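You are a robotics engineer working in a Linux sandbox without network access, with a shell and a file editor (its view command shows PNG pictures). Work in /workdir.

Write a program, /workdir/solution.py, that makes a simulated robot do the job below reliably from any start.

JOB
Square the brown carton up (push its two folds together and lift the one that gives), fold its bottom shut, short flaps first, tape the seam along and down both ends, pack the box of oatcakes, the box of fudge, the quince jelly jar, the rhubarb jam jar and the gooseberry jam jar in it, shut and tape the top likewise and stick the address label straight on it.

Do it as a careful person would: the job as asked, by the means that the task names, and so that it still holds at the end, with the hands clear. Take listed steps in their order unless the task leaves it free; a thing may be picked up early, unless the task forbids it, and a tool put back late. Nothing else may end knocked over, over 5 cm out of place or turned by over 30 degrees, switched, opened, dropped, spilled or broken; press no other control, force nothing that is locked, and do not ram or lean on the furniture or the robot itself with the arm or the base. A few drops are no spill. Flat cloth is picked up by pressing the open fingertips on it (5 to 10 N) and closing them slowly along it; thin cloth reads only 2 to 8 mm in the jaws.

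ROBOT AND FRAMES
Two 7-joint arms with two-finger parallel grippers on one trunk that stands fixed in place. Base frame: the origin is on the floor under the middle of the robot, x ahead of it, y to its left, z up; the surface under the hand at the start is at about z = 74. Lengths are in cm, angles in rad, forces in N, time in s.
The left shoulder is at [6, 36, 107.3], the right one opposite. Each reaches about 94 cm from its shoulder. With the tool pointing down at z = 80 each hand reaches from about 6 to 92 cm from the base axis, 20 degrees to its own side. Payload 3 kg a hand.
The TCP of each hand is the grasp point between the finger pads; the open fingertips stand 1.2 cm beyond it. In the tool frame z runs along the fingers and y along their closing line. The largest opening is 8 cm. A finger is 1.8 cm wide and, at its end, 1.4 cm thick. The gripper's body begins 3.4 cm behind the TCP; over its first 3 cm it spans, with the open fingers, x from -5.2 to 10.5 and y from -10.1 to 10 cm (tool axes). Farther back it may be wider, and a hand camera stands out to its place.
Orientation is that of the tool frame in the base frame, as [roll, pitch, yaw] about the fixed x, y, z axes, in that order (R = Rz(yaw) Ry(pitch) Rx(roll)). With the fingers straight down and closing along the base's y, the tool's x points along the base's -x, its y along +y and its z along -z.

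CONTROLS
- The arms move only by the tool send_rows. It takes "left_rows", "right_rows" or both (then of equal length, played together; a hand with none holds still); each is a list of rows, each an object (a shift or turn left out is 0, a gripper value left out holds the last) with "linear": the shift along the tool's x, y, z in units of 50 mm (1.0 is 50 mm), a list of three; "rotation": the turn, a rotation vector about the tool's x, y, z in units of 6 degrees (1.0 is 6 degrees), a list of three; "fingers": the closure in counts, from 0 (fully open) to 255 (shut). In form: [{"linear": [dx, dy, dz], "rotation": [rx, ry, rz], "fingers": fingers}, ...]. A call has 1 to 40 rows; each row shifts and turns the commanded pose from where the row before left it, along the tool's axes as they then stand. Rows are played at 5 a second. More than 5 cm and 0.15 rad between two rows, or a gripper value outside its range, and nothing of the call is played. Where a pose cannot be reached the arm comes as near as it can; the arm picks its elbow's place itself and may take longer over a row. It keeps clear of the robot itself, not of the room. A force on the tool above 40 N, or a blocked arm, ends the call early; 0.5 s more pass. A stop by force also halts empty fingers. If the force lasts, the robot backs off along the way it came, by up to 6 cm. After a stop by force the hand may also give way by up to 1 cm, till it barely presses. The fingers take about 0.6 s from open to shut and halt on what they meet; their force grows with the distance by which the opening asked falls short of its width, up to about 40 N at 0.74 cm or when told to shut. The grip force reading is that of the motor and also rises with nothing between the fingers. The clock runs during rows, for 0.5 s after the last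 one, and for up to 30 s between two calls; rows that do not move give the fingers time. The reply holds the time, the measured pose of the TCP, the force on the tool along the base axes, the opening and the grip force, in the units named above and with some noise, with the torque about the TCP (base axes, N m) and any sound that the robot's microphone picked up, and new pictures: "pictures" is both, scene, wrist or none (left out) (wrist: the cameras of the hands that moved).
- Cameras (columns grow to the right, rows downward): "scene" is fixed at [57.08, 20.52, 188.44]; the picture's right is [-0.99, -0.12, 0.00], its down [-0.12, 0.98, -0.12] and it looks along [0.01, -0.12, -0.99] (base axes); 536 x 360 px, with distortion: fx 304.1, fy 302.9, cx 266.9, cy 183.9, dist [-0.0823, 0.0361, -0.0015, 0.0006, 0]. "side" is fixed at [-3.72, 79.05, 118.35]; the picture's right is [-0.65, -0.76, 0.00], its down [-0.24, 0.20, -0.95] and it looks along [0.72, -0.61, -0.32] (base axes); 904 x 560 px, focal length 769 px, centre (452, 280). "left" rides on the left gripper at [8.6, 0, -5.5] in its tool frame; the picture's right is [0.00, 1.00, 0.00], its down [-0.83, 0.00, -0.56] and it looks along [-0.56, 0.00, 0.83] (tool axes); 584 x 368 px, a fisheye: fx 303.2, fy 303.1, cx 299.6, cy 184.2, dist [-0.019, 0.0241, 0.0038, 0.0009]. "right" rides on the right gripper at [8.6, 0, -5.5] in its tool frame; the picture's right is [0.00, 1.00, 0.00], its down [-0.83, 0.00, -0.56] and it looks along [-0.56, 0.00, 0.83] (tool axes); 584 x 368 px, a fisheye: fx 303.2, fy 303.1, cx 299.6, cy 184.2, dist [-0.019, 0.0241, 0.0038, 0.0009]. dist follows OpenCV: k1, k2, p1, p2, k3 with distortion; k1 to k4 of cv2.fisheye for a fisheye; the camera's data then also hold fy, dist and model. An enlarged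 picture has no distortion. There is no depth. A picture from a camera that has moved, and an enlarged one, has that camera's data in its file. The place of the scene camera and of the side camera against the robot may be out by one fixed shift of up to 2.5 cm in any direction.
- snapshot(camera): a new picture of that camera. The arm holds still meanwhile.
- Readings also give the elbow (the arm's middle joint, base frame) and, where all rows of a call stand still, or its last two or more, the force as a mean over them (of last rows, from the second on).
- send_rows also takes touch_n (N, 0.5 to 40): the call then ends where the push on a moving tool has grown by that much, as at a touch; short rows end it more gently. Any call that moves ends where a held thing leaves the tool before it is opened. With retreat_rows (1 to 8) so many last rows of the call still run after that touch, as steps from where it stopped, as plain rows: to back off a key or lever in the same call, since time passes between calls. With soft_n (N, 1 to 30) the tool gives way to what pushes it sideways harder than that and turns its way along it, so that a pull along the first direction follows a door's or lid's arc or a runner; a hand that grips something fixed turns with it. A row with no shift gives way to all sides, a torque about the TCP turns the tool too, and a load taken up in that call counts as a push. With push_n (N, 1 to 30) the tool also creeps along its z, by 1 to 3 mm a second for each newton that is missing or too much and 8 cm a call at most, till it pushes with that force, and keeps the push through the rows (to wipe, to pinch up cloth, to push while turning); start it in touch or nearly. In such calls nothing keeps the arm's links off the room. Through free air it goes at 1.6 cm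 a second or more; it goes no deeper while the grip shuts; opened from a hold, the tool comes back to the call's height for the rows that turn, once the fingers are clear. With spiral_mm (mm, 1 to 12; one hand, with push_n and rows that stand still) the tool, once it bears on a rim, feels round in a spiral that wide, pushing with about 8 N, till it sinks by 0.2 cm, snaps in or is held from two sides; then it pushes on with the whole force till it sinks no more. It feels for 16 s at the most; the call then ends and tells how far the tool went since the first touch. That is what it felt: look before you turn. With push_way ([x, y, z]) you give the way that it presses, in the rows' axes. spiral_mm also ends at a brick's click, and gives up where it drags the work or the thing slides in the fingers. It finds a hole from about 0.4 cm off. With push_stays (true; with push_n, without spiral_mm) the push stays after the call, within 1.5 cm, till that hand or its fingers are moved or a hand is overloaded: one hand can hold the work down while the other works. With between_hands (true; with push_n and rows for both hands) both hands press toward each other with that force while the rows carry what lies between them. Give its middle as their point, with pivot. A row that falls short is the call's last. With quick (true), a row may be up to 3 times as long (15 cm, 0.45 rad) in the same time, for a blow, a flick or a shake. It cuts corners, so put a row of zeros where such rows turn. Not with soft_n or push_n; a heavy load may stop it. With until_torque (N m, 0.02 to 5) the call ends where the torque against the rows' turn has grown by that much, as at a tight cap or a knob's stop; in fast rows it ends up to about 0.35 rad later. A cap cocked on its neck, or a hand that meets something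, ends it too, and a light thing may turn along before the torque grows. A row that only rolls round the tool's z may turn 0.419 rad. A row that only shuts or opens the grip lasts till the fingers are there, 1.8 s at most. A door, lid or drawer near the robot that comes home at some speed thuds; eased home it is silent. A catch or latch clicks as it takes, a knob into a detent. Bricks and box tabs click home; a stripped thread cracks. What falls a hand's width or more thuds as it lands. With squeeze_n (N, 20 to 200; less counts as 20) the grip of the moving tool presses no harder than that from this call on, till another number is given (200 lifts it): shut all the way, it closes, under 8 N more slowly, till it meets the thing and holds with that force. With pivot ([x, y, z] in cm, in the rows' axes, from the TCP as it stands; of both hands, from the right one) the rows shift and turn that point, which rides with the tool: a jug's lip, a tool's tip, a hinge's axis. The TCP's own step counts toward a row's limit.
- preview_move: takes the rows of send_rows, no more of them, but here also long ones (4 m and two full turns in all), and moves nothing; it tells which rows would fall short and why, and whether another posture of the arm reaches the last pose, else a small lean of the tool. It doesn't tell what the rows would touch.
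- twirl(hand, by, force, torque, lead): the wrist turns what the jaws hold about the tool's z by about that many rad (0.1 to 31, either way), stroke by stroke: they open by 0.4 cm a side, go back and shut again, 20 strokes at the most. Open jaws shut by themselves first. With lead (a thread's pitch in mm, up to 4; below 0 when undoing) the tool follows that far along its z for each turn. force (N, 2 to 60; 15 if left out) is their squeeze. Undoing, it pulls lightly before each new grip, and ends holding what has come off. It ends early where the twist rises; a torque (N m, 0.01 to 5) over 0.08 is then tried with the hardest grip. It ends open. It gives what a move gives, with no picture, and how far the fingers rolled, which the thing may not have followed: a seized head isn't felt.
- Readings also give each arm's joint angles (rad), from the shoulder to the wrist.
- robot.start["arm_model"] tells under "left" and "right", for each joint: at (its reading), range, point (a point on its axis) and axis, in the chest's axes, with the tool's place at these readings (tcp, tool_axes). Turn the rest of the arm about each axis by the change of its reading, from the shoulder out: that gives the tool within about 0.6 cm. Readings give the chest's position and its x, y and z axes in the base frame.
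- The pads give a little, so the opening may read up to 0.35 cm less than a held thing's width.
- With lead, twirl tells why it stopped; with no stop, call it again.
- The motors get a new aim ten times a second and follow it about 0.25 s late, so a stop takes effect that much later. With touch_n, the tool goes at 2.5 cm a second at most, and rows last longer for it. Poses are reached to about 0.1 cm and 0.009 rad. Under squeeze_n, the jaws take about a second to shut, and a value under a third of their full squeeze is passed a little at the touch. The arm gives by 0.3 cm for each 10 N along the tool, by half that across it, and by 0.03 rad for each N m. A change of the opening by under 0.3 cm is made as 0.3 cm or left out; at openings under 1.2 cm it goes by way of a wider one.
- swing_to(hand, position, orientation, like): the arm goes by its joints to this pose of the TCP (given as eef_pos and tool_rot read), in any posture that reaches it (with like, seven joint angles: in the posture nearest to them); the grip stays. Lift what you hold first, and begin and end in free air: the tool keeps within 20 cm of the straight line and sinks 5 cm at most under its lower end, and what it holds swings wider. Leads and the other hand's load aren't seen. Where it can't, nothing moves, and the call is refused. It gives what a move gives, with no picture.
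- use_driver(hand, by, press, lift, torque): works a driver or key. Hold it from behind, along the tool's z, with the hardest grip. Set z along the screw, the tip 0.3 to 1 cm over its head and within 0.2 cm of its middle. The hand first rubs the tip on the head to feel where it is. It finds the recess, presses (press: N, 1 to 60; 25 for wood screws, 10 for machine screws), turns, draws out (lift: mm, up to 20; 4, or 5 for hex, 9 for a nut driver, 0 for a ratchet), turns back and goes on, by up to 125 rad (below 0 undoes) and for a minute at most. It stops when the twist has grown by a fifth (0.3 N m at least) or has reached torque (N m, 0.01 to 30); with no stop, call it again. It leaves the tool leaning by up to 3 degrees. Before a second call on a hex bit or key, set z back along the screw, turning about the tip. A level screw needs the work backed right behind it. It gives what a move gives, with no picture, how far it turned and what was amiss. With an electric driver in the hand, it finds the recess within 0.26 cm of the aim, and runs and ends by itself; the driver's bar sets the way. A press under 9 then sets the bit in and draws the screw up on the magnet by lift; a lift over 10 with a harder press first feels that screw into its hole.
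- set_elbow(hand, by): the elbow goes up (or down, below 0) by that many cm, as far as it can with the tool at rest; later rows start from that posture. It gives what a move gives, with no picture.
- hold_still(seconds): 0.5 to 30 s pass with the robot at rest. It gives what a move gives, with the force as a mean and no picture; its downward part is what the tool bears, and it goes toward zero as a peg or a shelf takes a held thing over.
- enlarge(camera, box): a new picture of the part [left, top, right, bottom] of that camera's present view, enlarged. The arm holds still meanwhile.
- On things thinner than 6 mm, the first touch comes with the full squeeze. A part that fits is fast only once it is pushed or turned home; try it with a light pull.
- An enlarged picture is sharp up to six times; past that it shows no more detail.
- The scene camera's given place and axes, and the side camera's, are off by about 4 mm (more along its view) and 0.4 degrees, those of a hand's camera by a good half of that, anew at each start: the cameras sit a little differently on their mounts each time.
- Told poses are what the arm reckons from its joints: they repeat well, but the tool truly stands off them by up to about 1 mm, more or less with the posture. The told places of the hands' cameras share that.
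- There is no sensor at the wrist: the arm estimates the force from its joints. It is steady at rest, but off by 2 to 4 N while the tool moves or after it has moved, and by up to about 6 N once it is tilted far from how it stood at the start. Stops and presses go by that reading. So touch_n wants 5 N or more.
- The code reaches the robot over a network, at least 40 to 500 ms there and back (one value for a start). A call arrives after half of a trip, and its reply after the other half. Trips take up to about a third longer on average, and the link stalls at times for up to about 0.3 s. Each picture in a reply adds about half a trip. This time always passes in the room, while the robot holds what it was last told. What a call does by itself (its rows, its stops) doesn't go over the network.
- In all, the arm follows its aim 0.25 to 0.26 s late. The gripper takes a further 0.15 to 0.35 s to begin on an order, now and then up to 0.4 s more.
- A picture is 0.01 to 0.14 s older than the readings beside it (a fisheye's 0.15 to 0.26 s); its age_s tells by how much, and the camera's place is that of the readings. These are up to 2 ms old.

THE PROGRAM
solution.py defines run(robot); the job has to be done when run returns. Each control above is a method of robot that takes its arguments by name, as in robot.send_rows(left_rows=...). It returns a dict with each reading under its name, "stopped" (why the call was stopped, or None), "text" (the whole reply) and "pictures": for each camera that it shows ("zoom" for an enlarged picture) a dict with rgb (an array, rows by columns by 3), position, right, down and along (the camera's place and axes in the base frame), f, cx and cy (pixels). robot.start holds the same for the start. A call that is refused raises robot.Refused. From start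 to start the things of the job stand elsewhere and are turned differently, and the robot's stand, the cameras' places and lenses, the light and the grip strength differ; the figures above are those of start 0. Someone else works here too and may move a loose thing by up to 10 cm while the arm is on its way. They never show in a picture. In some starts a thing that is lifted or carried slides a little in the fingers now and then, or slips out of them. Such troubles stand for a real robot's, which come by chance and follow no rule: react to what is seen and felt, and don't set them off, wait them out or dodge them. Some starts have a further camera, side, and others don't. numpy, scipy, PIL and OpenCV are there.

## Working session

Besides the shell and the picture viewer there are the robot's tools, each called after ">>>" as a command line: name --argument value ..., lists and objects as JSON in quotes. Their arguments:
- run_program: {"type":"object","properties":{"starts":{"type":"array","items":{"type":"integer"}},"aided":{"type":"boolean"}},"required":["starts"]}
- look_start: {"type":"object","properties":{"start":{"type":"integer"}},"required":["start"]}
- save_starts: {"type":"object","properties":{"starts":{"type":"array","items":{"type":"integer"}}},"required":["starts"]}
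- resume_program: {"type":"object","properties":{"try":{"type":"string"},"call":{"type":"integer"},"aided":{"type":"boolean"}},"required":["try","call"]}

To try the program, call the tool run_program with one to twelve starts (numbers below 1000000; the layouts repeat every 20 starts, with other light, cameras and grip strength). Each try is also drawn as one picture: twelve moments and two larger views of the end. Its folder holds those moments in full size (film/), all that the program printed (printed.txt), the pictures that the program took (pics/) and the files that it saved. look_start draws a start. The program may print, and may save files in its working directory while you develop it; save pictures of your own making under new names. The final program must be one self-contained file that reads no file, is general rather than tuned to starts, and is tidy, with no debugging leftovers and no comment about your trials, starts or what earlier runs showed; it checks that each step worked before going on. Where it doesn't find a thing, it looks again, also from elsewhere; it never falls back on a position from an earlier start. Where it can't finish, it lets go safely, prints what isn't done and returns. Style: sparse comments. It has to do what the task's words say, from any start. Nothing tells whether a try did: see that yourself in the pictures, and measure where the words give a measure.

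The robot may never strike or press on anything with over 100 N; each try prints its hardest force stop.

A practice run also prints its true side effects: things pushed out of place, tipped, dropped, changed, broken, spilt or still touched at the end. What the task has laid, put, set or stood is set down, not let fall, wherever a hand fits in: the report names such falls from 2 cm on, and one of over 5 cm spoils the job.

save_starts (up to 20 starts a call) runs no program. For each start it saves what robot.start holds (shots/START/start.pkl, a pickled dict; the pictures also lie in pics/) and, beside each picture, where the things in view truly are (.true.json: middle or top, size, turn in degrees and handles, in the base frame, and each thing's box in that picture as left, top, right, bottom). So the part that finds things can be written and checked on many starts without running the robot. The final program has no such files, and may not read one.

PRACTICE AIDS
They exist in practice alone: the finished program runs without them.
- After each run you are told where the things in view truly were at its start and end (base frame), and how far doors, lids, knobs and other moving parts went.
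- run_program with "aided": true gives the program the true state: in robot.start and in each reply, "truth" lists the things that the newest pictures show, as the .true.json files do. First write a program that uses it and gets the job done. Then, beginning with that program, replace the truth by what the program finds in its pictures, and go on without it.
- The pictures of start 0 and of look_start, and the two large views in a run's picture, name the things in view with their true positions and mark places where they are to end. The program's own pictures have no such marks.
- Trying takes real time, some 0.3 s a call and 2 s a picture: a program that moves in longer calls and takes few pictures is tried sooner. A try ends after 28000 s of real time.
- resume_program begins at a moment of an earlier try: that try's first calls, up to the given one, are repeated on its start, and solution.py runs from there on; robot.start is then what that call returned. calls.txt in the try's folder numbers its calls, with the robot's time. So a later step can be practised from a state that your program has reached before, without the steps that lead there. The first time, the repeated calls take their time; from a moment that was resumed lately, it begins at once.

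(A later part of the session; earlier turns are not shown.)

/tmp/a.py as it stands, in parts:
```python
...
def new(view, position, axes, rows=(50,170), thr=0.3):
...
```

View /workdir/runs/098_start166/film.png

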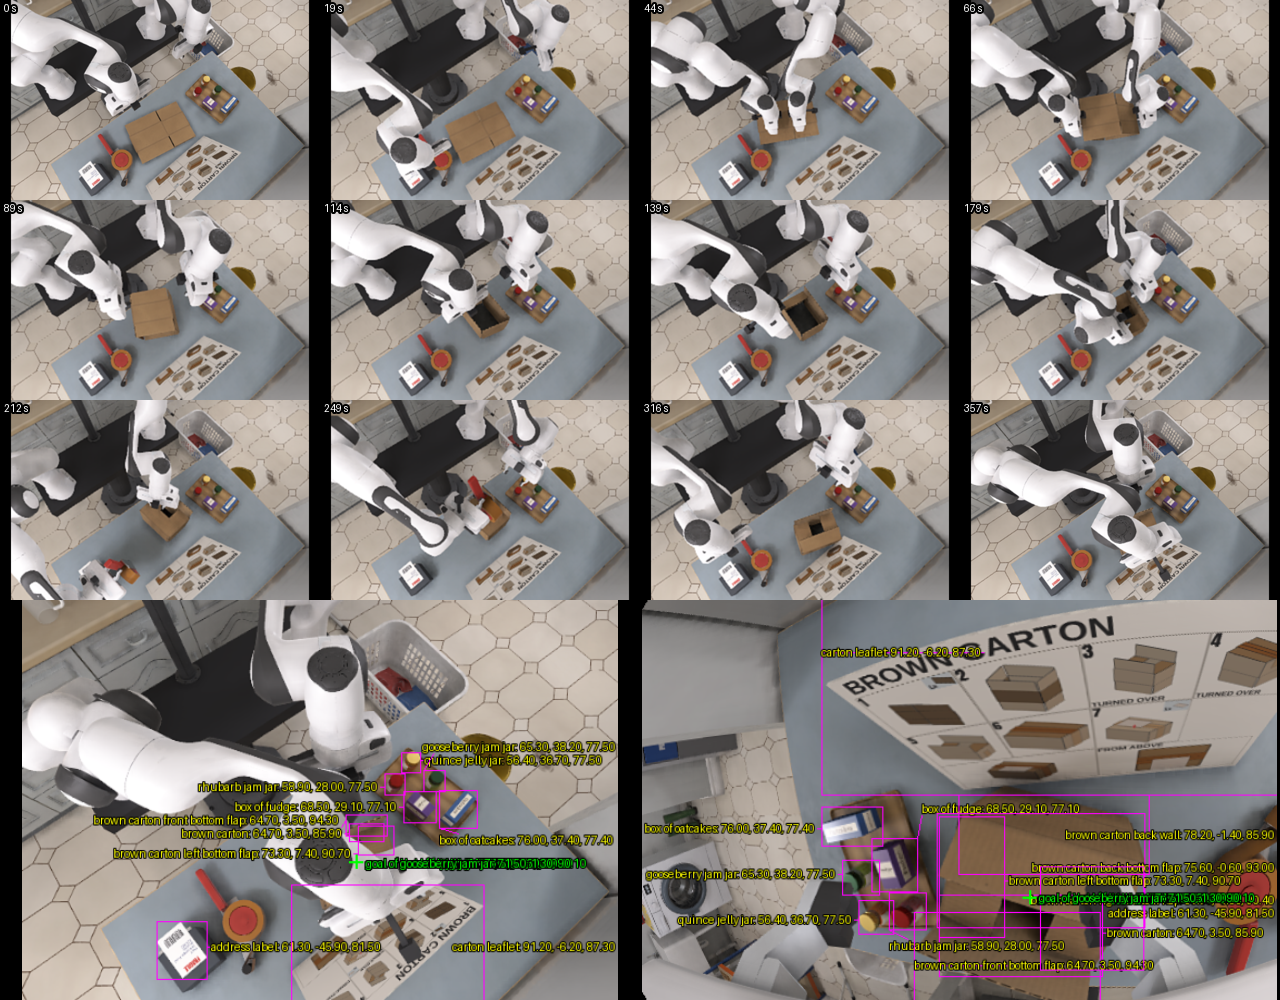

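```bash
cd /workdir && sed -n 420,880p src/job.py
```

```text
        self.creased.add((level, end))

    def fold_long_flaps(self, level, start):
        """The left hand keeps the short flaps down until the right flap lies on them; the right hand keeps that one down."""
        arms = self.arms
        axes = leaning(self.left)

        def fold(hand, angles):
            hinge, out = self.at(-0.5 - 4.5 * SIDE[hand], 7 * SIDE[hand], level), self.out(hand)
            if abs(start[hand]) > 20:
                return [self.face_push(hinge, out, a, np.interp(a, [-60, 20], [35, 45])) for a in angles]
            return [self.edge_press(hinge, out, a, np.interp(a, [0, 37], [23, 45]), 0.45) for a in angles]

        def begin(hand, last):
            out = self.out(hand)
            if abs(start[hand]) > 20:
                first = fold(hand, [min(max(start[hand] - 15, -85), last)])[0]
                arms.go(hand, (first[0] + out * 4 + Z * 10, *first[1:]), (first[0] + out * 3.5, *first[1:]))
                arms.go(hand, *fold(hand, np.linspace(min(max(start[hand] - 15, -85), last), last, 14)), step=1.0)
            else:
                angles = np.linspace(start[hand] * (abs(start[hand]) > 7), last, 9)
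                first = fold(hand, angles)[0]
                arms.go(hand, (first[0] + Z * 5, *first[1:]), (first[0] + Z * 1.4, *first[1:]))
                arms.go(hand, *fold(hand, angles), step=0.6)

        def pin(x, y, height, heading, tilt=45, roll=0):
            return self.pin(self.at(x, y, level + 0.35 + height), heading, tilt, 4.2, roll)

        if max(start.values()) < 25:
            arms.go("left", (self.at(0, 3.7, level + 12), axes, OPEN), (self.at(0, 3.7, level + 7), axes, OPEN))
            arms.go("left", (self.at(0, 3.7, level + 1.1), axes, OPEN), step=1.5)
            begin("right", 41)
            arms.go("left", (self.at(0, 3.9, level + 5), axes, OPEN), (self.at(0, 4.2, level + 9.5), axes, OPEN),
                    (self.at(0, 10, level + 13), axes, 4.2), step=2)
        else:
            begin("right", 41)
        arms.go("right", *fold("right", [48, 55, 65, 75, 85]), pin(4, -1.3, -0.1, -90), step=0.8)
        begin("left", 52)
        arms.go("right", pin(4, -1.4, 0.3, -90), pin(4, -2.9, 0.2, -90), pin(4, -2.9, -0.4, -90), step=0.5)
        # The near finger crosses the seam in the air.
        arms.go("left", *fold("left", [65, 75, 82]), pin(-5, 1.7, 0.5, 90), pin(-5, 1.9, 0.8, 90, 20, 10), pin(-4.8, 0.5, 0.8, 130, 15, 10), step=0.8)
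        self.hold_seam(level)
        arms.go("right", pin(4, -4, 2, -90), pin(4, -12, 12, -90), step=2)

    def hold_seam(self, level):
        """The left hand on the seam's near end, one finger on each long flap."""
        def pin(height):
            return self.pin(self.at(-4.8, 0.5, level + 0.35 + height), 130, 15, 4.2)
        self.arms.go("left", pin(0.3), pin(-0.3), step=0.4, turn=0.09)
        self.arms.go("left", pin(-0.7), step=0.2)

    def pin(self, point, heading, tilt, opening, roll=0):
        """The lower edges of the slanted fingertips at `point`."""
        return placed(point, leaning(way(self.heading + heading), tilt) @ rot(X, roll), TIP + X * FINGER, opening)

    def shut(self, level):
        """Ends with the left hand holding the flaps down."""
        open_ = -72 if level == UPRIGHT else 0
        forms = [(0, open_), (55, open_), (55, open_, 55, 45), (55, 45), (90, 90)]
        moves = 0
        for _ in range(8):
            self.ready(*SIDE)
            far, left, near, right = self.see_flaps(level, *forms)
            if moves < 2 and not self.in_place(1):
                moves += 1
                if min(left, right) > 25:
                    self.realign(level)
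                    continue
                if level == BOTTOM_UP and abs(right) < 12 and self.carry_to_spot(level):
                    continue
            self.aside("right")
            upright = [(end, angle) for end, angle in ((-1, near), (1, far)) if angle < 20 or (level, end) not in self.creased]
            if max(left, right) > 25 or not upright:
                break
            # Creasing may turn the empty carton, so it is looked at again before the second flap.
            for end, angle in upright[:1 if level == BOTTOM_UP else 2]:
                self.crease_short_flap(level, end, angle * (angle < -8))
        else:
            raise Trouble("the short flaps do not stay bent")
        if min(left, right) > 72:
            self.arms.go("left", *[self.pin(self.at(-4.8, 0.5, level + z), 130, 15, 4.2) for z in (12, 2)])
            self.hold_seam(level)
        else:
            self.fold_long_flaps(level, {"left": left, "right": right})
        self.check_shut(level)

    def check_shut(self, level):
        self.ready("right", side=20, height=110)
        self.see_flaps(level, (90, 90), hands=["right"])
        if not self.in_place(1.6):
            raise Trouble("the carton has slid away")

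    # Tape.

    @staticmethod
    def gun_grip(pose, height=0.0, opening=None):
        return posed(GUN_GRIP, *pose, TABLE + height), leaning(-way(pose[2])), opening

    def gun_axes(self, lean):
        """Nose down, the handle leaning towards the robot."""
        return rot(self.left, -lean) @ np.column_stack([-Z, self.along, -self.left])

    def holding(self, roller, axes, hold=None):
        """The hand's pose for a pose of the gun; the hold is the hand's pose on the gun."""
        point, hand = hold or self.hold
        return placed(roller, axes @ hand, hand.T @ (GUN_ROLLER - point))

    def gun_arc(self, pose, first, last):
        """The hand's way from the lying gun to the hanging one. A weak grip lets it sag, so its nose starts on the table."""
        flat = rot(Z, pose[2])
        turn, twist = rotvec(self.gun_axes(10) @ flat.T), rotvec(last[1] @ first[1].T)
        poses = []
        for share in np.linspace(0, 1, 17):
            axes, part = turned(turn * share) @ flat, min(share * 3, 1)
            height = np.interp(share, [0.5, 1], [0.2, 4]) - ((GUN_NOSE - GUN_ROLLER) @ axes[2]).min()
            roller = posed(GUN_ROLLER * (1, 1, 0) + vec(-6.5 - np.clip(pose[0] - 65, 0, 6), 6, 0) * share, *pose, TABLE + height)
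            poses.append(self.holding(roller, axes, (first[0] + (last[0] - first[0]) * part, turned(twist * part) @ first[1])))
        return poses

    def see_hold(self):
        """Compare the handle in the fingers with how it sat when it was gripped. False if it has slid too far to work with."""
        end, pivot = handle_in_grip(*self.look("right", fingers=True))
        hand = leaning(-X, pivot - self.gripped[1])
        slide = leaning(-X) @ self.gripped[0] - hand @ end
        self.hold = GUN_GRIP + slide * (np.linalg.norm(slide) > 0.25), hand
        return -16 < pivot - self.gripped[1] < 5 and np.linalg.norm(slide) < 1.3

    def take_gun(self):
        arms = self.arms
        self.gun_away = True
        for offset in ((3, 0, 0), (8, 5, 0), (-2, -4, 20)):
            arms.swing("right", self.gun_grip(self.gun + offset, 28))
            found = find_gun(self.look("right"), within(self.gun, 20))
            if not found:
                continue
            self.gun = found.values
            if self.gripped is None:
                self.gun_home = self.gun
            arms.go("right", self.gun_grip(self.gun, 5, 4.8))
            if not arms.go("right", self.gun_grip(self.gun, 0, 4.8), step=1.0, touch_n=10) and 1.8 < arms.grip("right", SHUT) < 2.6:
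                self.gripped = handle_in_grip(*self.look("right", fingers=True))
                self.hold = GUN_GRIP, leaning(-X, -6)
                self.put_back["right"] = self.return_gun
                arms.go("right", *self.gun_arc(self.gun, (GUN_GRIP, leaning(-X)), self.hold))
                return
            arms.grip("right", 4.8)
            arms.go("right", arms.shifted("right", Z * 26, OPEN))
        raise Trouble("the tape gun could not be taken")

    def return_gun(self):
        arms = self.arms
        self.see_hold()
        arc = self.gun_arc(self.gun_home, (self.hold[0], leaning(-X)), self.hold)[::-1]
        above = vec(*arc[0][0][:2], max(arms.aim["right"][0][2], arc[0][0][2]))
        arms.go("right", (above, *arc[0][1:]), *arc[:-1])
        arms.go("right", arc[-1], step=0.3, touch_n=6)
        self.release("right", 4.8)
        arms.go("right", arms.shifted("right", Z * 26, OPEN))
        self.gun, self.gun_away = self.gun_home, False

    def skyline(self, level):
        """How high things stand on the map. The leaflet leans back from its front edge."""
        feeder = footprint(posed(FEEDER, *self.label), 0.5)
        goods = (self.to_tall < 0.7) & (MAP[..., 1] > self.spot[1])
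        leaflet = (self.to_any < 0.7) & (MAP[..., 0] > self.edge + 30) & (distances(feeder) > 3) & ~within(self.gun_home, 14)
        leaflet = np.minimum(np.cumsum(np.maximum.accumulate(leaflet, 0), 0), 27)
        carton = footprint(posed(block((-10.4, -7.4, 0), (10.4, 7.4, 0)), *self.centre[:2], self.heading), 0.5)
        return TABLE + np.max([7.6 * (feeder | goods), leaflet, (level + 5 - TABLE) * carton], 0)

    def clear_axes(self, points, choices, skyline, least=0.2):
        """Of the choices (cost, tool axes), the cheapest that is clear of everything and within reach at the points, or None."""
        chain = self.arms.chains["right"]

        def reached(axes):
            return np.linalg.norm(chain.wrist(points[0], axes)) < REACH and np.linalg.norm(chain.wrist(points[0] - axes[:, 2] * 9, axes)[:2]) > 26
        choices = [(cost, axes, headroom(points, axes, skyline)) for cost, axes in choices if reached(axes)]
        choices = sorted(((cost - min(gap, 0), axes) for cost, axes, gap in choices if gap > least), key=lambda c: c[0])[:20]
        strains = [chain.posture(points[0], axes)[0] for _, axes in choices]
        return min(((cost + s, axes) for (cost, axes), s in zip(choices, strains) if s < 3), key=lambda c: c[0], default=(0, None))[1]

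    def drag_gun(self, origin, gun, skyline):
        """Press on the roll and slide the gun to where the hand has room around its handle. On edge, it is tipped over."""
        arms = self.arms
        roll, end, body = origin + gun[:, 2] * 2.9, origin + gun @ HANDLE_END, origin + GUN_BODY @ gun.T
        free = skyline < TABLE + 1
        room = distances(~free) - distances(free)
        shifts = np.array([(x, y, 0) for x in range(-26, 16, 2) for y in range(-24, 25, 2)], float)
        if abs(gun[2, 2]) < 0.5:
            shifts = shifts[(np.abs(shifts @ gun[:, 2]) > 7) & (np.linalg.norm(shifts, axis=1) < 11)]
        hand = end + posed(rectangle(-4, 4, -10, 10), 0, 0, heading_of(gun))
        gaps = [lookup(room, shifts[:, None] + hand).min(1), lookup(room, shifts[:, None] + body).min(1), roll[0] + shifts[:, 0] - self.edge - 7]
        gaps += [lookup(room, shifts[:, None] * t + body).min(1) + 2 for t in (0.3, 0.6)]
        shift = shifts[np.argmax(-np.exp(-np.array(gaps) / 2).sum(0) - 0.015 * np.linalg.norm(shifts, axis=1))]
        top = roll + Z * min(2.9 / max(abs(gun[2, 2]), 0.1), 5.4) + TIP
        choices = [((abs(tilt) + abs(lean)) / 20, leaning(way(heading), tilt) @ rot(X, lean))
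                   for heading, tilt, lean in product(range(90, 361, 30), (0, 12, -12, 24, -24, 36), (0, 15, -15))]
        axes = self.clear_axes([top + shift * t for t in (0, 0.5, 1)], choices, skyline, -5)
        if axes is None:
            raise Trouble("the tape gun lies where the hand cannot get at it")
        arms.swing("right", (vec(*top[:2], 106), axes))
        arms.go("right", (top + Z * 3, axes, SHUT))
        arms.go("right", (top - Z * 2, axes, SHUT), step=0.3, touch_n=7)
        arms.go("right", arms.shifted("right", -Z * 0.25), step=0.2)
        arms.go("right", arms.shifted("right", shift), step=0.5, touch_n=20)
        arms.go("right", arms.shifted("right", Z * 22))

    def rehang_gun(self, origin, gun, skyline):
        """Lifted by its end, the gun swings nose down between the pads and can be laid down any way round."""
        arms = self.arms
        flat, nose = abs(gun[2, 2]) > 0.7, way(heading_of(gun))
        closing = gun[:, 1 if flat else 2]
        point = np.maximum(origin + gun @ HANDLE_END, (0, -99, TABLE + 1.8))
        choices = [(abs(pitch) / 60 + (abs(twist) + abs(roll)) / 20,
                    frame(sign * closing, -Z)[:, [1, 2, 0]] @ rot(Y, pitch) @ rot(Z, twist) @ rot(X, roll))
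                   for sign, pitch, twist, roll in product((1, -1), range(-30, 31, 15), (0, -12, 12), (0, -12, 12))]
        axes = self.clear_axes([point], choices, skyline)
        if axes is None:
            return self.drag_gun(origin, gun, skyline)
        back = point - axes[:, 2] * 9
        arms.swing("right", (vec(*back[:2], 106), axes))
        arms.go("right", (back + Z * 4, axes, 6.5), (back, axes, 6.5))
        arms.go("right", (point, axes, 6.5), step=1.0, touch_n=8)
        if not 1.7 < arms.grip("right", SHUT, squeeze_n=20) < 4.2:
            arms.go("right", arms.shifted("right", 0, 6.5), (back, axes, 6.5), squeeze_n=200)
            raise Trouble("the tape gun's handle was missed")
        self.put_back["right"] = lambda: self.lower_and_release("right")
        down = leaning(nose * np.sign(axes[:, 0] @ nose))
        slant = rot(np.cross(nose, Z), 26) @ down
        top = vec(*(point + nose * 22)[:2], TABLE + 32)
        twist = rotvec(slant @ axes.T)
        arms.go("right", *[(point + (top - point) * (1 - cos(a), 1 - cos(a), sin(a)), turned(twist * a / 90) @ axes, None)
                           for a in range(6, 91, 6)], (top, down, None), step=2)

        ahead, left = way(self.gun_home[2]), way(self.gun_home[2] + 90)
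        rest = posed(HANDLE_END + Y, *self.gun_home, TABLE)
        start, end = 235 + wrap(heading_of(down) - 235), self.gun_home[2] + (180 if down[:, 1] @ closing > 0 else 360)
        over = vec(*(rest + ahead * 18)[:2], top[2])
        corner = vec(top[0], over[1], top[2])
        path = np.r_[np.linspace(top, corner, 10), np.linspace(corner, over, 10)]
        path[:, 2] += min((lookup(cv2.dilate(skyline, np.ones((21, 21))), path) - TABLE).max(), 6.5)
        arms.go("right", *[(p, leaning(way(h)), None) for p, h in zip(path, np.linspace(start, end, len(path)))], step=2.5)

        def lay(angle, pitch):
            reach = 29 * (1 - sin(angle)) - np.interp(angle, [35, 75], [8, 0])
            height = (29 + np.interp(angle, [10, 60], [0.8, 0])) * cos(angle) + 3 * sin(angle) + np.interp(angle, [60, 90], [0, 1.4])
            return vec(*(rest + ahead * reach)[:2], TABLE + height), rot(left, -pitch) @ leaning(way(end)), None
        last = 90 if flat else 72
        arms.go("right", (lay(8, 0)[0] + Z * 2, *lay(8, 28)[1:]),
                *[lay(a, np.interp(a, [25, 70], [28, 0])) for a in np.linspace(8, last, 14)], step=1.5)
        if not flat:
            arms.go("right", (vec(*(rest - left * 2.5)[:2], TABLE + 8.5), rot(ahead, 58) @ leaning(way(end)), None))
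        self.release("right", OPEN)
        arms.go("right", arms.shifted("right", -arms.aim["right"][1][:, 2] * 5), arms.shifted("right", Z * 24), squeeze_n=200)

    def locate_gun(self, level):
        arms = self.arms
        self.ready(*SIDE)
        with suppress(Trouble):
            self.see_flaps(level, (90, 90), (55, 45))
        self.aside("left", 34)
        for x, y, tilt in ((19, -24, -15), (26, -8, -15), (10, -34, -15), (30, -38, 15)):
            arms.swing("right", (vec(self.edge + x, y, 118), leaning(-X, tilt)))
            arms.grip("right", OPEN, squeeze_n=200)
            views = self.look("right")
            found = find_fallen_gun(views, (MAP[..., 0] > self.edge) & (MAP[..., 1] < self.centre[1] + 12))
            if not found:
                continue
            middle = vec(*found.values[:2], 106) - way(found.values[2]) * 4
            for heading in (180, 270):
                arms.swing("right", (np.minimum(middle + way(heading) * 8, (82, 99, 106)), leaning(way(heading))))
                views += self.look("right")
            found = find_fallen_gun(views, within(middle, 14))
            if found:
                return fallen_gun(*found.values)
        raise Trouble("the tape gun was not found")

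    def fetch_gun(self, level):
        """Bring the gun back to its place from wherever it has fallen."""
        for _ in range(6):
            origin, gun = self.locate_gun(level)
            pose, skyline = vec(*origin[:2], heading_of(gun)), self.skyline(level)
            grip, axes, _ = self.gun_grip(pose + Y * 0.6)
            if gun[2, 2] > 0.96 and np.abs((pose - self.gun_home) * (1, 1, 0.25)).max() < 4 and headroom([grip], axes, skyline) > 0:
                self.gun, self.gun_away = pose, False
                return
            self.rehang_gun(origin, gun, skyline)
        raise Trouble("the tape gun does not lie in its place")

    def tape(self, level):
        """Up the far end, along the seam and down the near end, where the blade cuts."""
        arms = self.arms
        gripped = arms.width("right")

        def gun(x, z, lean, y=0):
            return self.holding(self.at(x, y, level + 0.35 + z), self.gun_axes(lean))

        def near_end(z, give):
            # Pressing here prises the fingers apart, which lowers the roller.
            return gun(give - 11.5, z + 8.5 * max(arms.width("right") - gripped, 0), 72)

        def steady(height):
            return self.pin(self.at(5.5, 0.5, level + 0.35 + height), 90, 10, OPEN)

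        def press(pose, give, most):
            """The tape rips off the roll where the roller presses enough; until it does, press further."""
            heard, first = arms.heard["rip"], give
            while give <= most:
                arms.go("right", pose(give), step=0.6)
                if arms.heard["rip"] > heard:
                    return give + 0.15 * (give > first)
                give += 0.25
            return max(first, most - 0.5)

        def withdraw():
            roller = arms.aim["right"][0] + arms.aim["right"][1] @ self.hold[1].T @ (GUN_ROLLER - self.hold[0])
            x = (roller - self.centre) @ self.along
            for shift in (self.along * 1.5 * np.sign(x) * (abs(x) > 10), Z * (level + 4 - roller[2])):
                with suppress(Trouble):
                    arms.go("right", arms.shifted("right", shift), step=2)
            with suppress(Astray):
                arms.go("right", gun(max(x, -4), 4, 20, -8), gun(max(x, 3), 4, 10, -15))
            self.put_back["right"] = self.return_gun
            if abs(arms.state["right_joint angles"][2]) > 0.9:
                arms.swing("right", gun(4, 10, 10, -20))
            arms.go("right", gun(2, 4, 10, -17), gun(2, TABLE + 5.5 - level, 10, -17))
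            self.return_gun()

        arms.go("right", gun(10, 3, 10, -16))
        arms.swing("right", gun(11, 3, 10, -12))
        if not self.see_hold():
            raise Trouble("the tape gun slid in the fingers")
        self.put_back["right"], self.taping = withdraw, level
        arms.go("right", gun(12.8, 3, 10, -2), gun(12.8, 1, 10), gun(12.8, -4.4, 10))
        wall = 11.4 - press(lambda give: gun(11.5 - give, -4.4, 10), -0.6, 2.2)
        arms.go("right", gun(wall - 0.2, -1, 10), gun(wall - 0.2, 0, 10), gun(wall - 0.4, 0.7, 10), step=0.5)
        depth = 0
        for x, lean in ((7.2, 10), (4.9, 10), (2.6, 10), (0.3, 12), (-2, 15), (-4.3, 20), (-6.6, 27), (-9.2, 35)):
            depth = press(lambda give: gun(x, 0.8 - give - 0.006 * (lean - 10), lean), depth, 0.5)
            if x == 2.6:
                arms.go("left", arms.shifted("left", Z * 4), self.pin(self.at(-5, 12, level + 8), 90, 15, OPEN),
                        self.pin(self.at(0, 20, level + 10), 90, 45, OPEN))
        arms.go("right", gun(-10.5, 0.6 - depth, 45), gun(-12.4, 0.6, 58), gun(-12.6, -1.1, 72), step=0.7)
        arms.go("left", steady(7), steady(1))
        arms.go("left", steady(-0.7), step=0.4)
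        depth = press(lambda give: near_end(-1.1, give), -0.25, 1.3)
        arms.go("right", near_end(-2.7, depth + 0.05), step=0.6)
        depth = press(lambda give: near_end(-4.2, give), depth + 0.1, depth + 0.7)
        cuts = arms.heard["snap"]
        for lean in (56, 46, 41, 36, 32, 28):
            arms.go("right", gun(depth - 11.5 + 0.02 * (56 - lean), -4.2, lean), step=0.6)
            if arms.heard["snap"] > cuts:
                break
        arms.go("right", gun(-13.5, -4.2, lean), step=2)
        arms.go("left", steady(5), (steady(14)[0] + self.left * 22, *steady(0)[1:]))
        arms.go("right", gun(-13.5, 4, 30), step=2)
        withdraw()

    def taped(self, level):
        """Whether the flaps are down and tape shows all along the seam and down both ends."""
        self.ready(*SIDE)
        if min(self.see_flaps(level, (90, 90), (55, 45))[1::2]) < 68:
            return False

        def past_end(hand, height):
            x, y, heading, tilt = (-13, 3, 160, 10) if hand == "left" else (9, -3, -20, 0)
            return self.at(x, y, level + height), leaning(way(self.heading + heading), tilt), OPEN
        views = self.look(*SIDE)
        self.both(past_end, [16, 6])
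        left, right = self.look(*SIDE, fingers=True)
        self.both(past_end, [18])
        spots = [([left], -10.35, z) for z in (-1.3, -2.8, -4.2)] + [([right], 10.35, z) for z in (-1.3, -2.8, -4.2)]
        spots += [(views + [left, right], x, 0) for x in np.linspace(-9.1, 9.1, 12)]
        return min(max(view.stripe(self.at(x, 0, level + 0.35 + z), self.left) for view in among) for among, x, z in spots) > 0.04

    def seal(self, level):
        if self.gun_away:
            self.fetch_gun(level)
        if not (self.taping == level and self.taped(level)):
            self.shut(level)
            self.take_gun()
            self.tape(level)
            if not self.taped(level):
                raise Trouble("the tape does not cover the seam and both ends")
        if not self.in_place(1.6):
            self.realign(level)

    # Turning over.

    def lay_down(self):
        """Squeeze the carton between the hands' bodies and turn its opening towards the robot."""
        def squeeze(hand, pitch, gap, height):
            point = self.at(0, 0, height) + rot(self.left, pitch + 45) @ (Z * 1.5 - self.along * 3)
            axes = rot(self.left, pitch) @ leaning(self.out(hand), 25)
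            return placed(point + self.out(hand) * (7.35 + gap), axes, BLOCK, SHUT)
        self.both(squeeze, [(-20, 5, 104), (-45, 3, 96), (-45, 2, 85.9)])
        self.both(squeeze, [(-45, -0.9, 85.9)], step=0.5)
        self.both(squeeze, [(-45, -0.9, 91.5)], step=1.5)
        self.both(squeeze, [(p, -0.9, 91.5) for p in np.linspace(-45, 45, 13)[1:]])
        self.both(squeeze, [(45, -0.9, 85.5)], step=1.5)
        self.both(squeeze, [(45, -0.9, 84.25), (45, 0.5, 84.25)], step=0.5)
        self.both(squeeze, [(45, 3, 84.25), (45, 4, 96), (10, 6, 108)])

    def stand_upright(self):
        arms, centre = self.arms, self.spot

        def hold(middle, pitch, back=0, opening=None):
            turn = rot(self.left, pitch)
            return middle + turn @ (-self.along * (10.2 + back) - self.left * 7.17), turn @ frame(self.along, Z), opening
        middle = self.at(0, 0, 84.35)
        self.aside("left", 30)
        arms.swing("right", hold(middle + Z * 20, 20, 5))
        arms.go("right", hold(middle + Z * 10, 0, 5, 4.2), hold(middle, 0, 5, 4.2))
        arms.go("right", hold(middle, 0, 0, 4.2), step=1.5)
        self.pinch_flap()
        arms.go("right", hold(middle + Z * 5, 0), step=1.5)
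        arms.go("right", *[hold(middle + Z * 5, p) for p in np.linspace(0, 90, 13)[1:]], hold(centre + Z * 81, 90), step=2)
        arms.go("right", hold(centre + Z * 78.9, 90), step=0.5)
        self.release("right", 4.2)
        arms.go("right", arms.shifted("right", Z * 8))
        self.centre, self.corner = centre, 180 - self.corner

    def turn_over(self):
        on_end = lambda: carton_shape(90, CLOSED, STRAIGHT) @ rot(Y, 90).T + Z * 84.35, [[]], []
        for _ in range(5):
            self.ready(*SIDE)
            # Bottom up and upright it has the same outline; which of the two it is follows from what was done.
            stands, values = self.see(on_end, self.standing(UPRIGHT, (0, 0)) if self.laid else self.standing(BOTTOM_UP, (90, 90)))
            if not stands:
                self.laid = True
                self.stand_upright()
            elif not self.laid:
                self.lay_down()
            else:
                self.corner = values[0]
                if not self.carry_to_spot(UPRIGHT):
                    return
        raise Trouble("the carton does not stay upright")

    # Packing.

    def splay(self):
        """Bend both long flaps out at once, so that their forces cancel."""
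        def push(hand, angle, clear=0, rise=0):
            up, face = self.flap_axes(self.out(hand), angle)
            point = self.at(0, 7 * SIDE[hand], UPRIGHT + rise) + up * 5.2 - face * (clear + FINGER * abs(cos(angle + 15)))
            return placed(point, leaning(self.out(hand), 15), TIP, SHUT)
        self.both(push, [(0, 1.2, 6), (0, 1.2, 0)])
        self.both(push, range(0, -136, -15), step=1.0)
        self.both(push, [(-110, 0, 0), (-85, 0, 0), (-60, 0, 0), (-50, 0, 6)], step=2)

    def inside(self, item):
        return (np.abs((vec(*item.pose[:2], 0) - self.centre) @ rot(Z, self.heading)) < (10, 7, 1)).all()

    def search(self, item):
        """Look from high up for an item that is not where it was."""
        allowed = within(item.pose, 35) & (MAP[..., 0] > self.edge) & (MAP[..., 1] > self.centre[1] - 10)
        for x, y, tilt in ((19, 28, -15), (8, 40, -15), (14, self.centre[1], 0), (30, 24, 5)):
            self.arms.swing("left", (vec(self.edge + x, y, 118), leaning(-X, tilt)))
            views = self.look("left")
            found = item.find(views, allowed)
            if found:
```

```bash
cd /workdir && ls runs/098_start166/ runs/098_start166/film runs/098_start166/pics | head -90; ls dev; cat src/core.py
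```

```text
runs/098_start166/:
calls.txt
film
film.png
pics
printed.txt
solution.py

runs/098_start166/film:
00_0s.png
01_19s.png
02_44s.png
03_66s.png
04_89s.png
05_114s.png
06_139s.png
07_179s.png
08_212s.png
09_249s.png
10_316s.png
11_357s.png

runs/098_start166/pics:
000_left.json
000_left.png
000_right.json
000_right.png
000_scene.json
000_scene.png
000_side.json
000_side.png
004_left.json
004_left.png
005_right.json
005_right.png
008_left.json
008_left.png
009_right.json
009_right.png
012_left.json
012_left.png
014_right.json
014_right.png
017_left.json
017_left.png
020_right.json
020_right.png
025_left.json
025_left.png
026_right.json
026_right.png
037_left.json
037_left.png
038_right.json
038_right.png
056_left.json
056_left.png
057_right.json
057_right.png
061_left.json
061_left.png
062_right.json
062_right.png
080_left.json
080_left.png
081_right.json
081_right.png
085_left.json
085_left.png
086_right.json
086_right.png
096_left.json
096_left.png
097_right.json
097_right.png
107_left.json
107_left.png
108_right.json
108_right.png
128_right.json
128_right.png
131_right.json
131_right.png
135_right.json
135_right.png
140_right.json
140_right.png
213_right.json
213_right.png
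222_left.json
__pycache__
brief.sh
build.py
drops.py
ends.py
f.sh
folds.py
gunvis.py
harness.py
hold.py
job_ctx3.py
job_ctx5.py
kin.py
lib.py
lib_t.py
log.sh
mont.py
offline.py
plan.py
plans.py
reach.py
shots.py
smoke.py
stand.py
tape.sh
tapemap.py
tip.py
topple.py
truths.py
vis.py
whole.py
"""Erect, tape, pack, close and label a carton with two arms. Lengths in cm, angles in degrees."""
import math
from collections import Counter
from contextlib import suppress
from itertools import cycle, product

import cv2
import numpy as np
from scipy.spatial.transform import Rotation

X, Y, Z = np.eye(3)
SIDE = {"left": 1, "right": -1}
TABLE = 74.0
OPEN, SHUT = 8.0, 0.0
WRIST, REACH = 21.0, 78.8  # from the wrist to the TCP, and at most to the shoulder
DESCENT = 2.2  # per row at most, which keeps an unforeseen contact mild


class Trouble(Exception):
    """A step did not work."""


class Astray(Trouble):
    """A hand did not get where it was sent."""


def vec(*values):
    return np.array(values, float)


def unit(v):
    return np.asarray(v, float) / np.linalg.norm(v)


def sin(angle):
    return math.sin(math.radians(angle))


def cos(angle):
    return math.cos(math.radians(angle))


def way(heading):
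    return vec(cos(heading), sin(heading), 0)


def heading_of(axes):
    return math.degrees(math.atan2(axes[1, 0], axes[0, 0]))


def wrap(angle, period=360):
    return (angle + period / 2) % period - period / 2


def turned(vector):
    return Rotation.from_rotvec(vector).as_matrix()


def rotvec(matrix):
    return Rotation.from_matrix(matrix).as_rotvec()


def rot(axis, angle):
    return turned(unit(axis) * math.radians(angle))


def frame(z, x):
    z = unit(z)
    x = unit(x - z * (x @ z))
    return np.column_stack([x, np.cross(z, x), z])


def leaning(out, tilt=0.0):
    """Tool axes: fingers down, camera towards `out`, the wrist leaning that way by `tilt`."""
    return frame(-Z * cos(tilt) - out * sin(tilt), out * cos(tilt) - Z * sin(tilt))


def placed(point, axes, spot, opening=None):
    """The pose that puts `spot` (tool frame) at `point`."""
    return point - axes @ spot, axes, opening


class Chain:
    """Kinematics of one arm, used to choose postures that are far from the joint limits."""

    def __init__(self, model, chest):
        self.rest = vec(*model["at"])
        self.low, self.high = np.array(model["range"]).T
        self.points = np.array(model["point"]) + chest
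        self.axes = np.array([unit(a) for a in model["axis"]])
        self.tcp = vec(*model["tcp"]) + chest
        u, _, v = np.linalg.svd(np.array(model["tool_axes"]).T)
        self.tool = u @ v
        self.skew = [np.cross(np.eye(3), a) for a in self.axes]

    def forward(self, q):
        turn, shift = np.eye(3), np.zeros(3)
        points, axes = np.empty((7, 3)), np.empty((7, 3))
        for i, (angle, k) in enumerate(zip(q - self.rest, self.skew)):
            points[i], axes[i] = turn @ self.points[i] + shift, turn @ self.axes[i]
            turn = turn @ (np.eye(3) + math.sin(angle) * k + (1 - math.cos(angle)) * k @ k)
            shift = points[i] - turn @ self.points[i]
        return turn @ self.tcp + shift, turn @ self.tool, points, axes

    def solve(self, position, axes, q):
        middle, half = (self.low + self.high) / 2, (self.high - self.low) / 2
        for i in range(60):
            p, r, points, joints = self.forward(q)
            miss = np.r_[(position - p) / 30, rotvec(axes @ r.T)]
            jacobian = np.r_[np.cross(joints, p - points).T / 30, joints.T]
            inverse = jacobian.T @ np.linalg.inv(jacobian @ jacobian.T + 1e-3 * np.eye(6))
            change = inverse @ miss
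            if i < 48:
                strain = ((q - middle) / half) ** 5
                strain[2] += 0.15 * q[2]
                change -= 0.5 * (np.eye(7) - inverse @ jacobian) @ strain
            q = np.clip(q + change * min(1, 0.4 / (np.abs(change).max() + 1e-9)), self.low, self.high)
        return 100 * np.abs(miss).max() + (((q - middle) / half) ** 6).sum() / 6 + 0.075 * q[2] ** 2, q

    def wrist(self, position, axes):
        """From the shoulder to the wrist."""
        return position - WRIST * axes[:, 2] - self.points[1]

    def posture(self, position, axes):
        """How strained the arm is in a pose, and its elbow-up joint angles there."""
        wrist = self.wrist(position, axes)
        azimuth = math.atan2(wrist[1], wrist[0]) * np.sign(self.axes[0][2])
        seeds = [vec(azimuth, 0.2, 0, 2.2, j5, 1.0, j7) for j5, j7 in ((0, 0.5), (0, -2), (1.5, -1), (-1.5, -1))]
        return min((self.solve(position, axes, q) for q in seeds), key=lambda found: found[0])


class Arms:
    """The robot's controls in terms of poses: (position, tool axes, opening or None)."""

    def __init__(self, robot):
        self.robot = robot
        self.state = robot.start
        self.heard = Counter()
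        self.chains = {h: Chain(robot.start["arm_model"][h], vec(*robot.start["chest position"])) for h in SIDE}
        self.aim = {h: self.pose(h) for h in SIDE}

    def pose(self, hand):
        axes = Rotation.from_euler("xyz", self.state[hand + "_tool_rot"]).as_matrix()
        return vec(*self.state[hand + "_eef_pos"]), axes

    def force(self, hand):
        return vec(*self.state[hand + "_ft_force"])

    def width(self, hand):
        return self.state[hand + "_width"]

    def note(self, reply):
        self.state = reply
        for line in reply["text"].splitlines():
            if line.startswith("heard:"):
                self.heard.update(line[6:].replace(",", " ").split())
        return reply

    def astray(self, hand):
        (position, axes), (aimed, aimed_axes) = self.pose(hand), self.aim[hand]
        return np.linalg.norm(position - aimed) > 2.2 or np.linalg.norm(rotvec(axes.T @ aimed_axes)) > 0.15

    def within_reach(self, hand, pose):
        """The pose, with the wrist leant towards the shoulder if the arm is too short for it."""
        position, axes, *rest = pose
        for _ in range(3):
            arm = self.chains[hand].wrist(position, axes)
            axes = turned(unit(np.cross(arm, Z)) * np.clip((np.linalg.norm(arm) - REACH) / WRIST, 0, 0.25)) @ axes
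        return position, axes, *rest

    def rows(self, paths, step, turn):
        rows, trail = {h: [] for h in paths}, {h: [self.aim[h]] for h in paths}
        for poses in zip(*([self.within_reach(h, pose) for pose in paths[h]] for h in paths)):
            count = 1
            for hand, (position, axes, _) in zip(paths, poses):
                p, r = trail[hand][-1]
                need = max(np.linalg.norm(position - p) / step, (p - position)[2] / DESCENT, np.linalg.norm(rotvec(r.T @ axes)) / turn)
                count = max(count, math.ceil(need - 1e-6))
            for hand, (position, axes, opening) in zip(paths, poses):
                p, r = trail[hand][-1]
                shift, twist = (position - p) / count, rotvec(r.T @ axes) / count
                for _ in range(count):
                    row = {"linear": list(r.T @ shift / 5), "rotation": list(twist / math.radians(6))}
                    if opening is not None:
                        row["fingers"] = int(round(255 * (1 - min(max(opening, 0), OPEN) / OPEN)))
                    p, r = p + shift, r @ turned(twist)
                    rows[hand].append(row)
                    trail[hand].append((p, r))
        return rows, trail

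    def move(self, paths, step=3.5, turn=0.14, **options):
        """Go straight through the poses given for each hand. True if a touch ended the move."""
        rows, trail = self.rows(paths, step, turn)
        total = len(next(iter(rows.values())))
        for first in range(0, total, 40):
            reply = self.note(self.robot.send_rows(**{h + "_rows": rows[h][first:first + 40] for h in rows}, **options))
            if reply["stopped"]:
                for hand in paths:
                    self.aim[hand] = self.pose(hand)
                if "touch_n" in options and not any(w in reply["stopped"] for w in ("passed its limit", "left the tool")):
                    return True
                raise Trouble(reply["stopped"])
            for hand in paths:
                self.aim[hand] = trail[hand][min(first + 40, total)]
            if any(self.astray(hand) for hand in paths):
                self.aim.update({hand: self.pose(hand) for hand in paths})
                raise Astray("a hand did not get where it was sent")
        return False

    def go(self, hand, *poses, **options):
        return self.move({hand: poses}, **options)

    def shifted(self, hand, shift, opening=None):
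        return self.aim[hand][0] + shift, self.aim[hand][1], opening

    def grip(self, hand, opening, **options):
        self.go(hand, *[self.shifted(hand, 0, opening)] * 2, **options)
        return self.width(hand)

    def try_swing(self, hand, position, axes):
        try:
            reply = self.note(self.robot.swing_to(hand=hand, position=list(position), like=list(self.chains[hand].posture(position, axes)[1]),
                                                  orientation=list(Rotation.from_matrix(axes).as_euler("xyz"))))
        except self.robot.Refused:
            return False
        self.aim[hand] = self.pose(hand)
        if reply["stopped"]:
            raise Trouble(reply["stopped"])
        return True

    def swing(self, hand, pose):
        """A move through free air that also resets the arm's posture; by rows where the arm finds no such way."""
        position, axes = self.within_reach(hand, pose)[:2]
        for share in (0.25, 0.35, 0.5, 0.7, 1):
            if self.try_swing(hand, position, axes):
                return
            p, r = self.aim[hand]
            try:
                self.go(hand, (p + (position - p) * share, r @ turned(rotvec(r.T @ axes) * share), None))
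            except Astray:
                if share == 1:
                    raise
                self.unwind(hand)

    def unwind(self, hand):
        """Free an arm that is wound up against its joint limits."""
        with suppress(self.robot.Refused):
            self.note(self.robot.set_elbow(hand=hand, by=30))
        self.try_swing(hand, self.aim[hand][0] + Z * 3, self.aim[hand][1])

    def rise(self, *hands):
        for _ in range(3):
            low = [h for h in hands if self.aim[h][0][2] < 105]
            try:
                return low and self.move({h: [self.shifted(h, Z * (106 - self.aim[h][0][2]))] for h in low})
            except Astray:
                for hand in low:
                    if self.aim[hand][0][2] < 105:
                        self.unwind(hand)
```

```bash
cd /workdir && cat dev/mont.py | head -30; ls runs/098_start166/pics/*.png | xargs -n1 basename | tr '\n' ' '; python3 - <<'EOF'
from PIL import Image
r='runs/098_start166/'
import glob
fs=[r+'film/08_212s.png',r+'film/09_249s.png',r+'film/10_316s.png']+[f for f in sorted(glob.glob(r+'pics/*.png')) if 120<int(f.split('/')[-1][:3])<260][:9]
print(fs)
ims=[Image.open(f).convert('RGB').resize((536,350)) for f in fs]
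m=Image.new('RGB',(536*3,350*4))
for i,im in enumerate(ims): m.paste(im,((i%3)*536,(i//3)*350))
m.save('/tmp/m.png')
EOF
```

```text
import sys,cv2,numpy as np,glob,os
# usage: mont.py run cols height pattern...
run=sorted(glob.glob('/workdir/runs/%s*'%sys.argv[1]))[-1] if sys.argv[1]!='L' else sorted(glob.glob('/workdir/runs/*'),key=lambda p:int(os.path.basename(p).split('_')[0]))[-1]
cols=int(sys.argv[2]); H=int(sys.argv[3]); fs=[]
for p in sys.argv[4:]: fs+=sorted(glob.glob(run+'/'+(p if '/' in p else 'pics/'+p)+'*.png'))
fs=[f for f in fs if not os.path.basename(f).startswith('000_') or 'film' in f or any(a.startswith('000') for a in sys.argv[4:])]
ims=[]
for f in fs:
    i=cv2.imread(f); i=cv2.resize(i,(int(i.shape[1]*H/i.shape[0]),H),interpolation=cv2.INTER_AREA)
    cv2.putText(i,os.path.basename(f)[:-4],(4,14),0,0.5,(0,255,255),1); ims.append(i)
rows=[np.hstack(ims[k:k+cols]) for k in range(0,len(ims),cols)]
W=max(r.shape[1] for r in rows)
cv2.imwrite('/tmp/m.png',np.vstack([np.pad(r,((0,0),(0,W-r.shape[1]),(0,0))) for r in rows])); print(run,len(fs))
000_left.png 000_right.png 000_scene.png 000_side.png 004_left.png 005_right.png 008_left.png 009_right.png 012_left.png 014_right.png 017_left.png 020_right.png 025_left.png 026_right.png 037_left.png 038_right.png 056_left.png 057_right.png 061_left.png 062_right.png 080_left.png 081_right.png 085_left.png 086_right.png 096_left.png 097_right.png 107_left.png 108_right.png 128_right.png 131_right.png 135_right.png 140_right.png 213_right.png 222_left.png 223_right.png 226_left.png 227_right.png 231_left.png 232_right.png 236_left.png 237_right.png 238_left.png 239_right.png 243_left.png 244_right.png 245_left.png 246_right.png 250_left.png 251_right.png 252_left.png 253_right.png 258_left.png 259_right.png 260_left.png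 261_right.png 265_left.png 266_right.png 267_left.png 268_right.png ['runs/098_start166/film/08_212s.png', 'runs/098_start166/film/09_249s.png', 'runs/098_start166/film/10_316s.png', 'runs/098_start166/pics/128_right.png', 'runs/098_start166/pics/131_right.png', 'runs/098_start166/pics/135_right.png', 'runs/098_start166/pics/140_right.png', 'runs/098_start166/pics/213_right.png', 'runs/098_start166/pics/222_left.png', 'runs/098_start166/pics/223_right.png', 'runs/098_start166/pics/226_left.png', 'runs/098_start166/pics/227_right.png']
```

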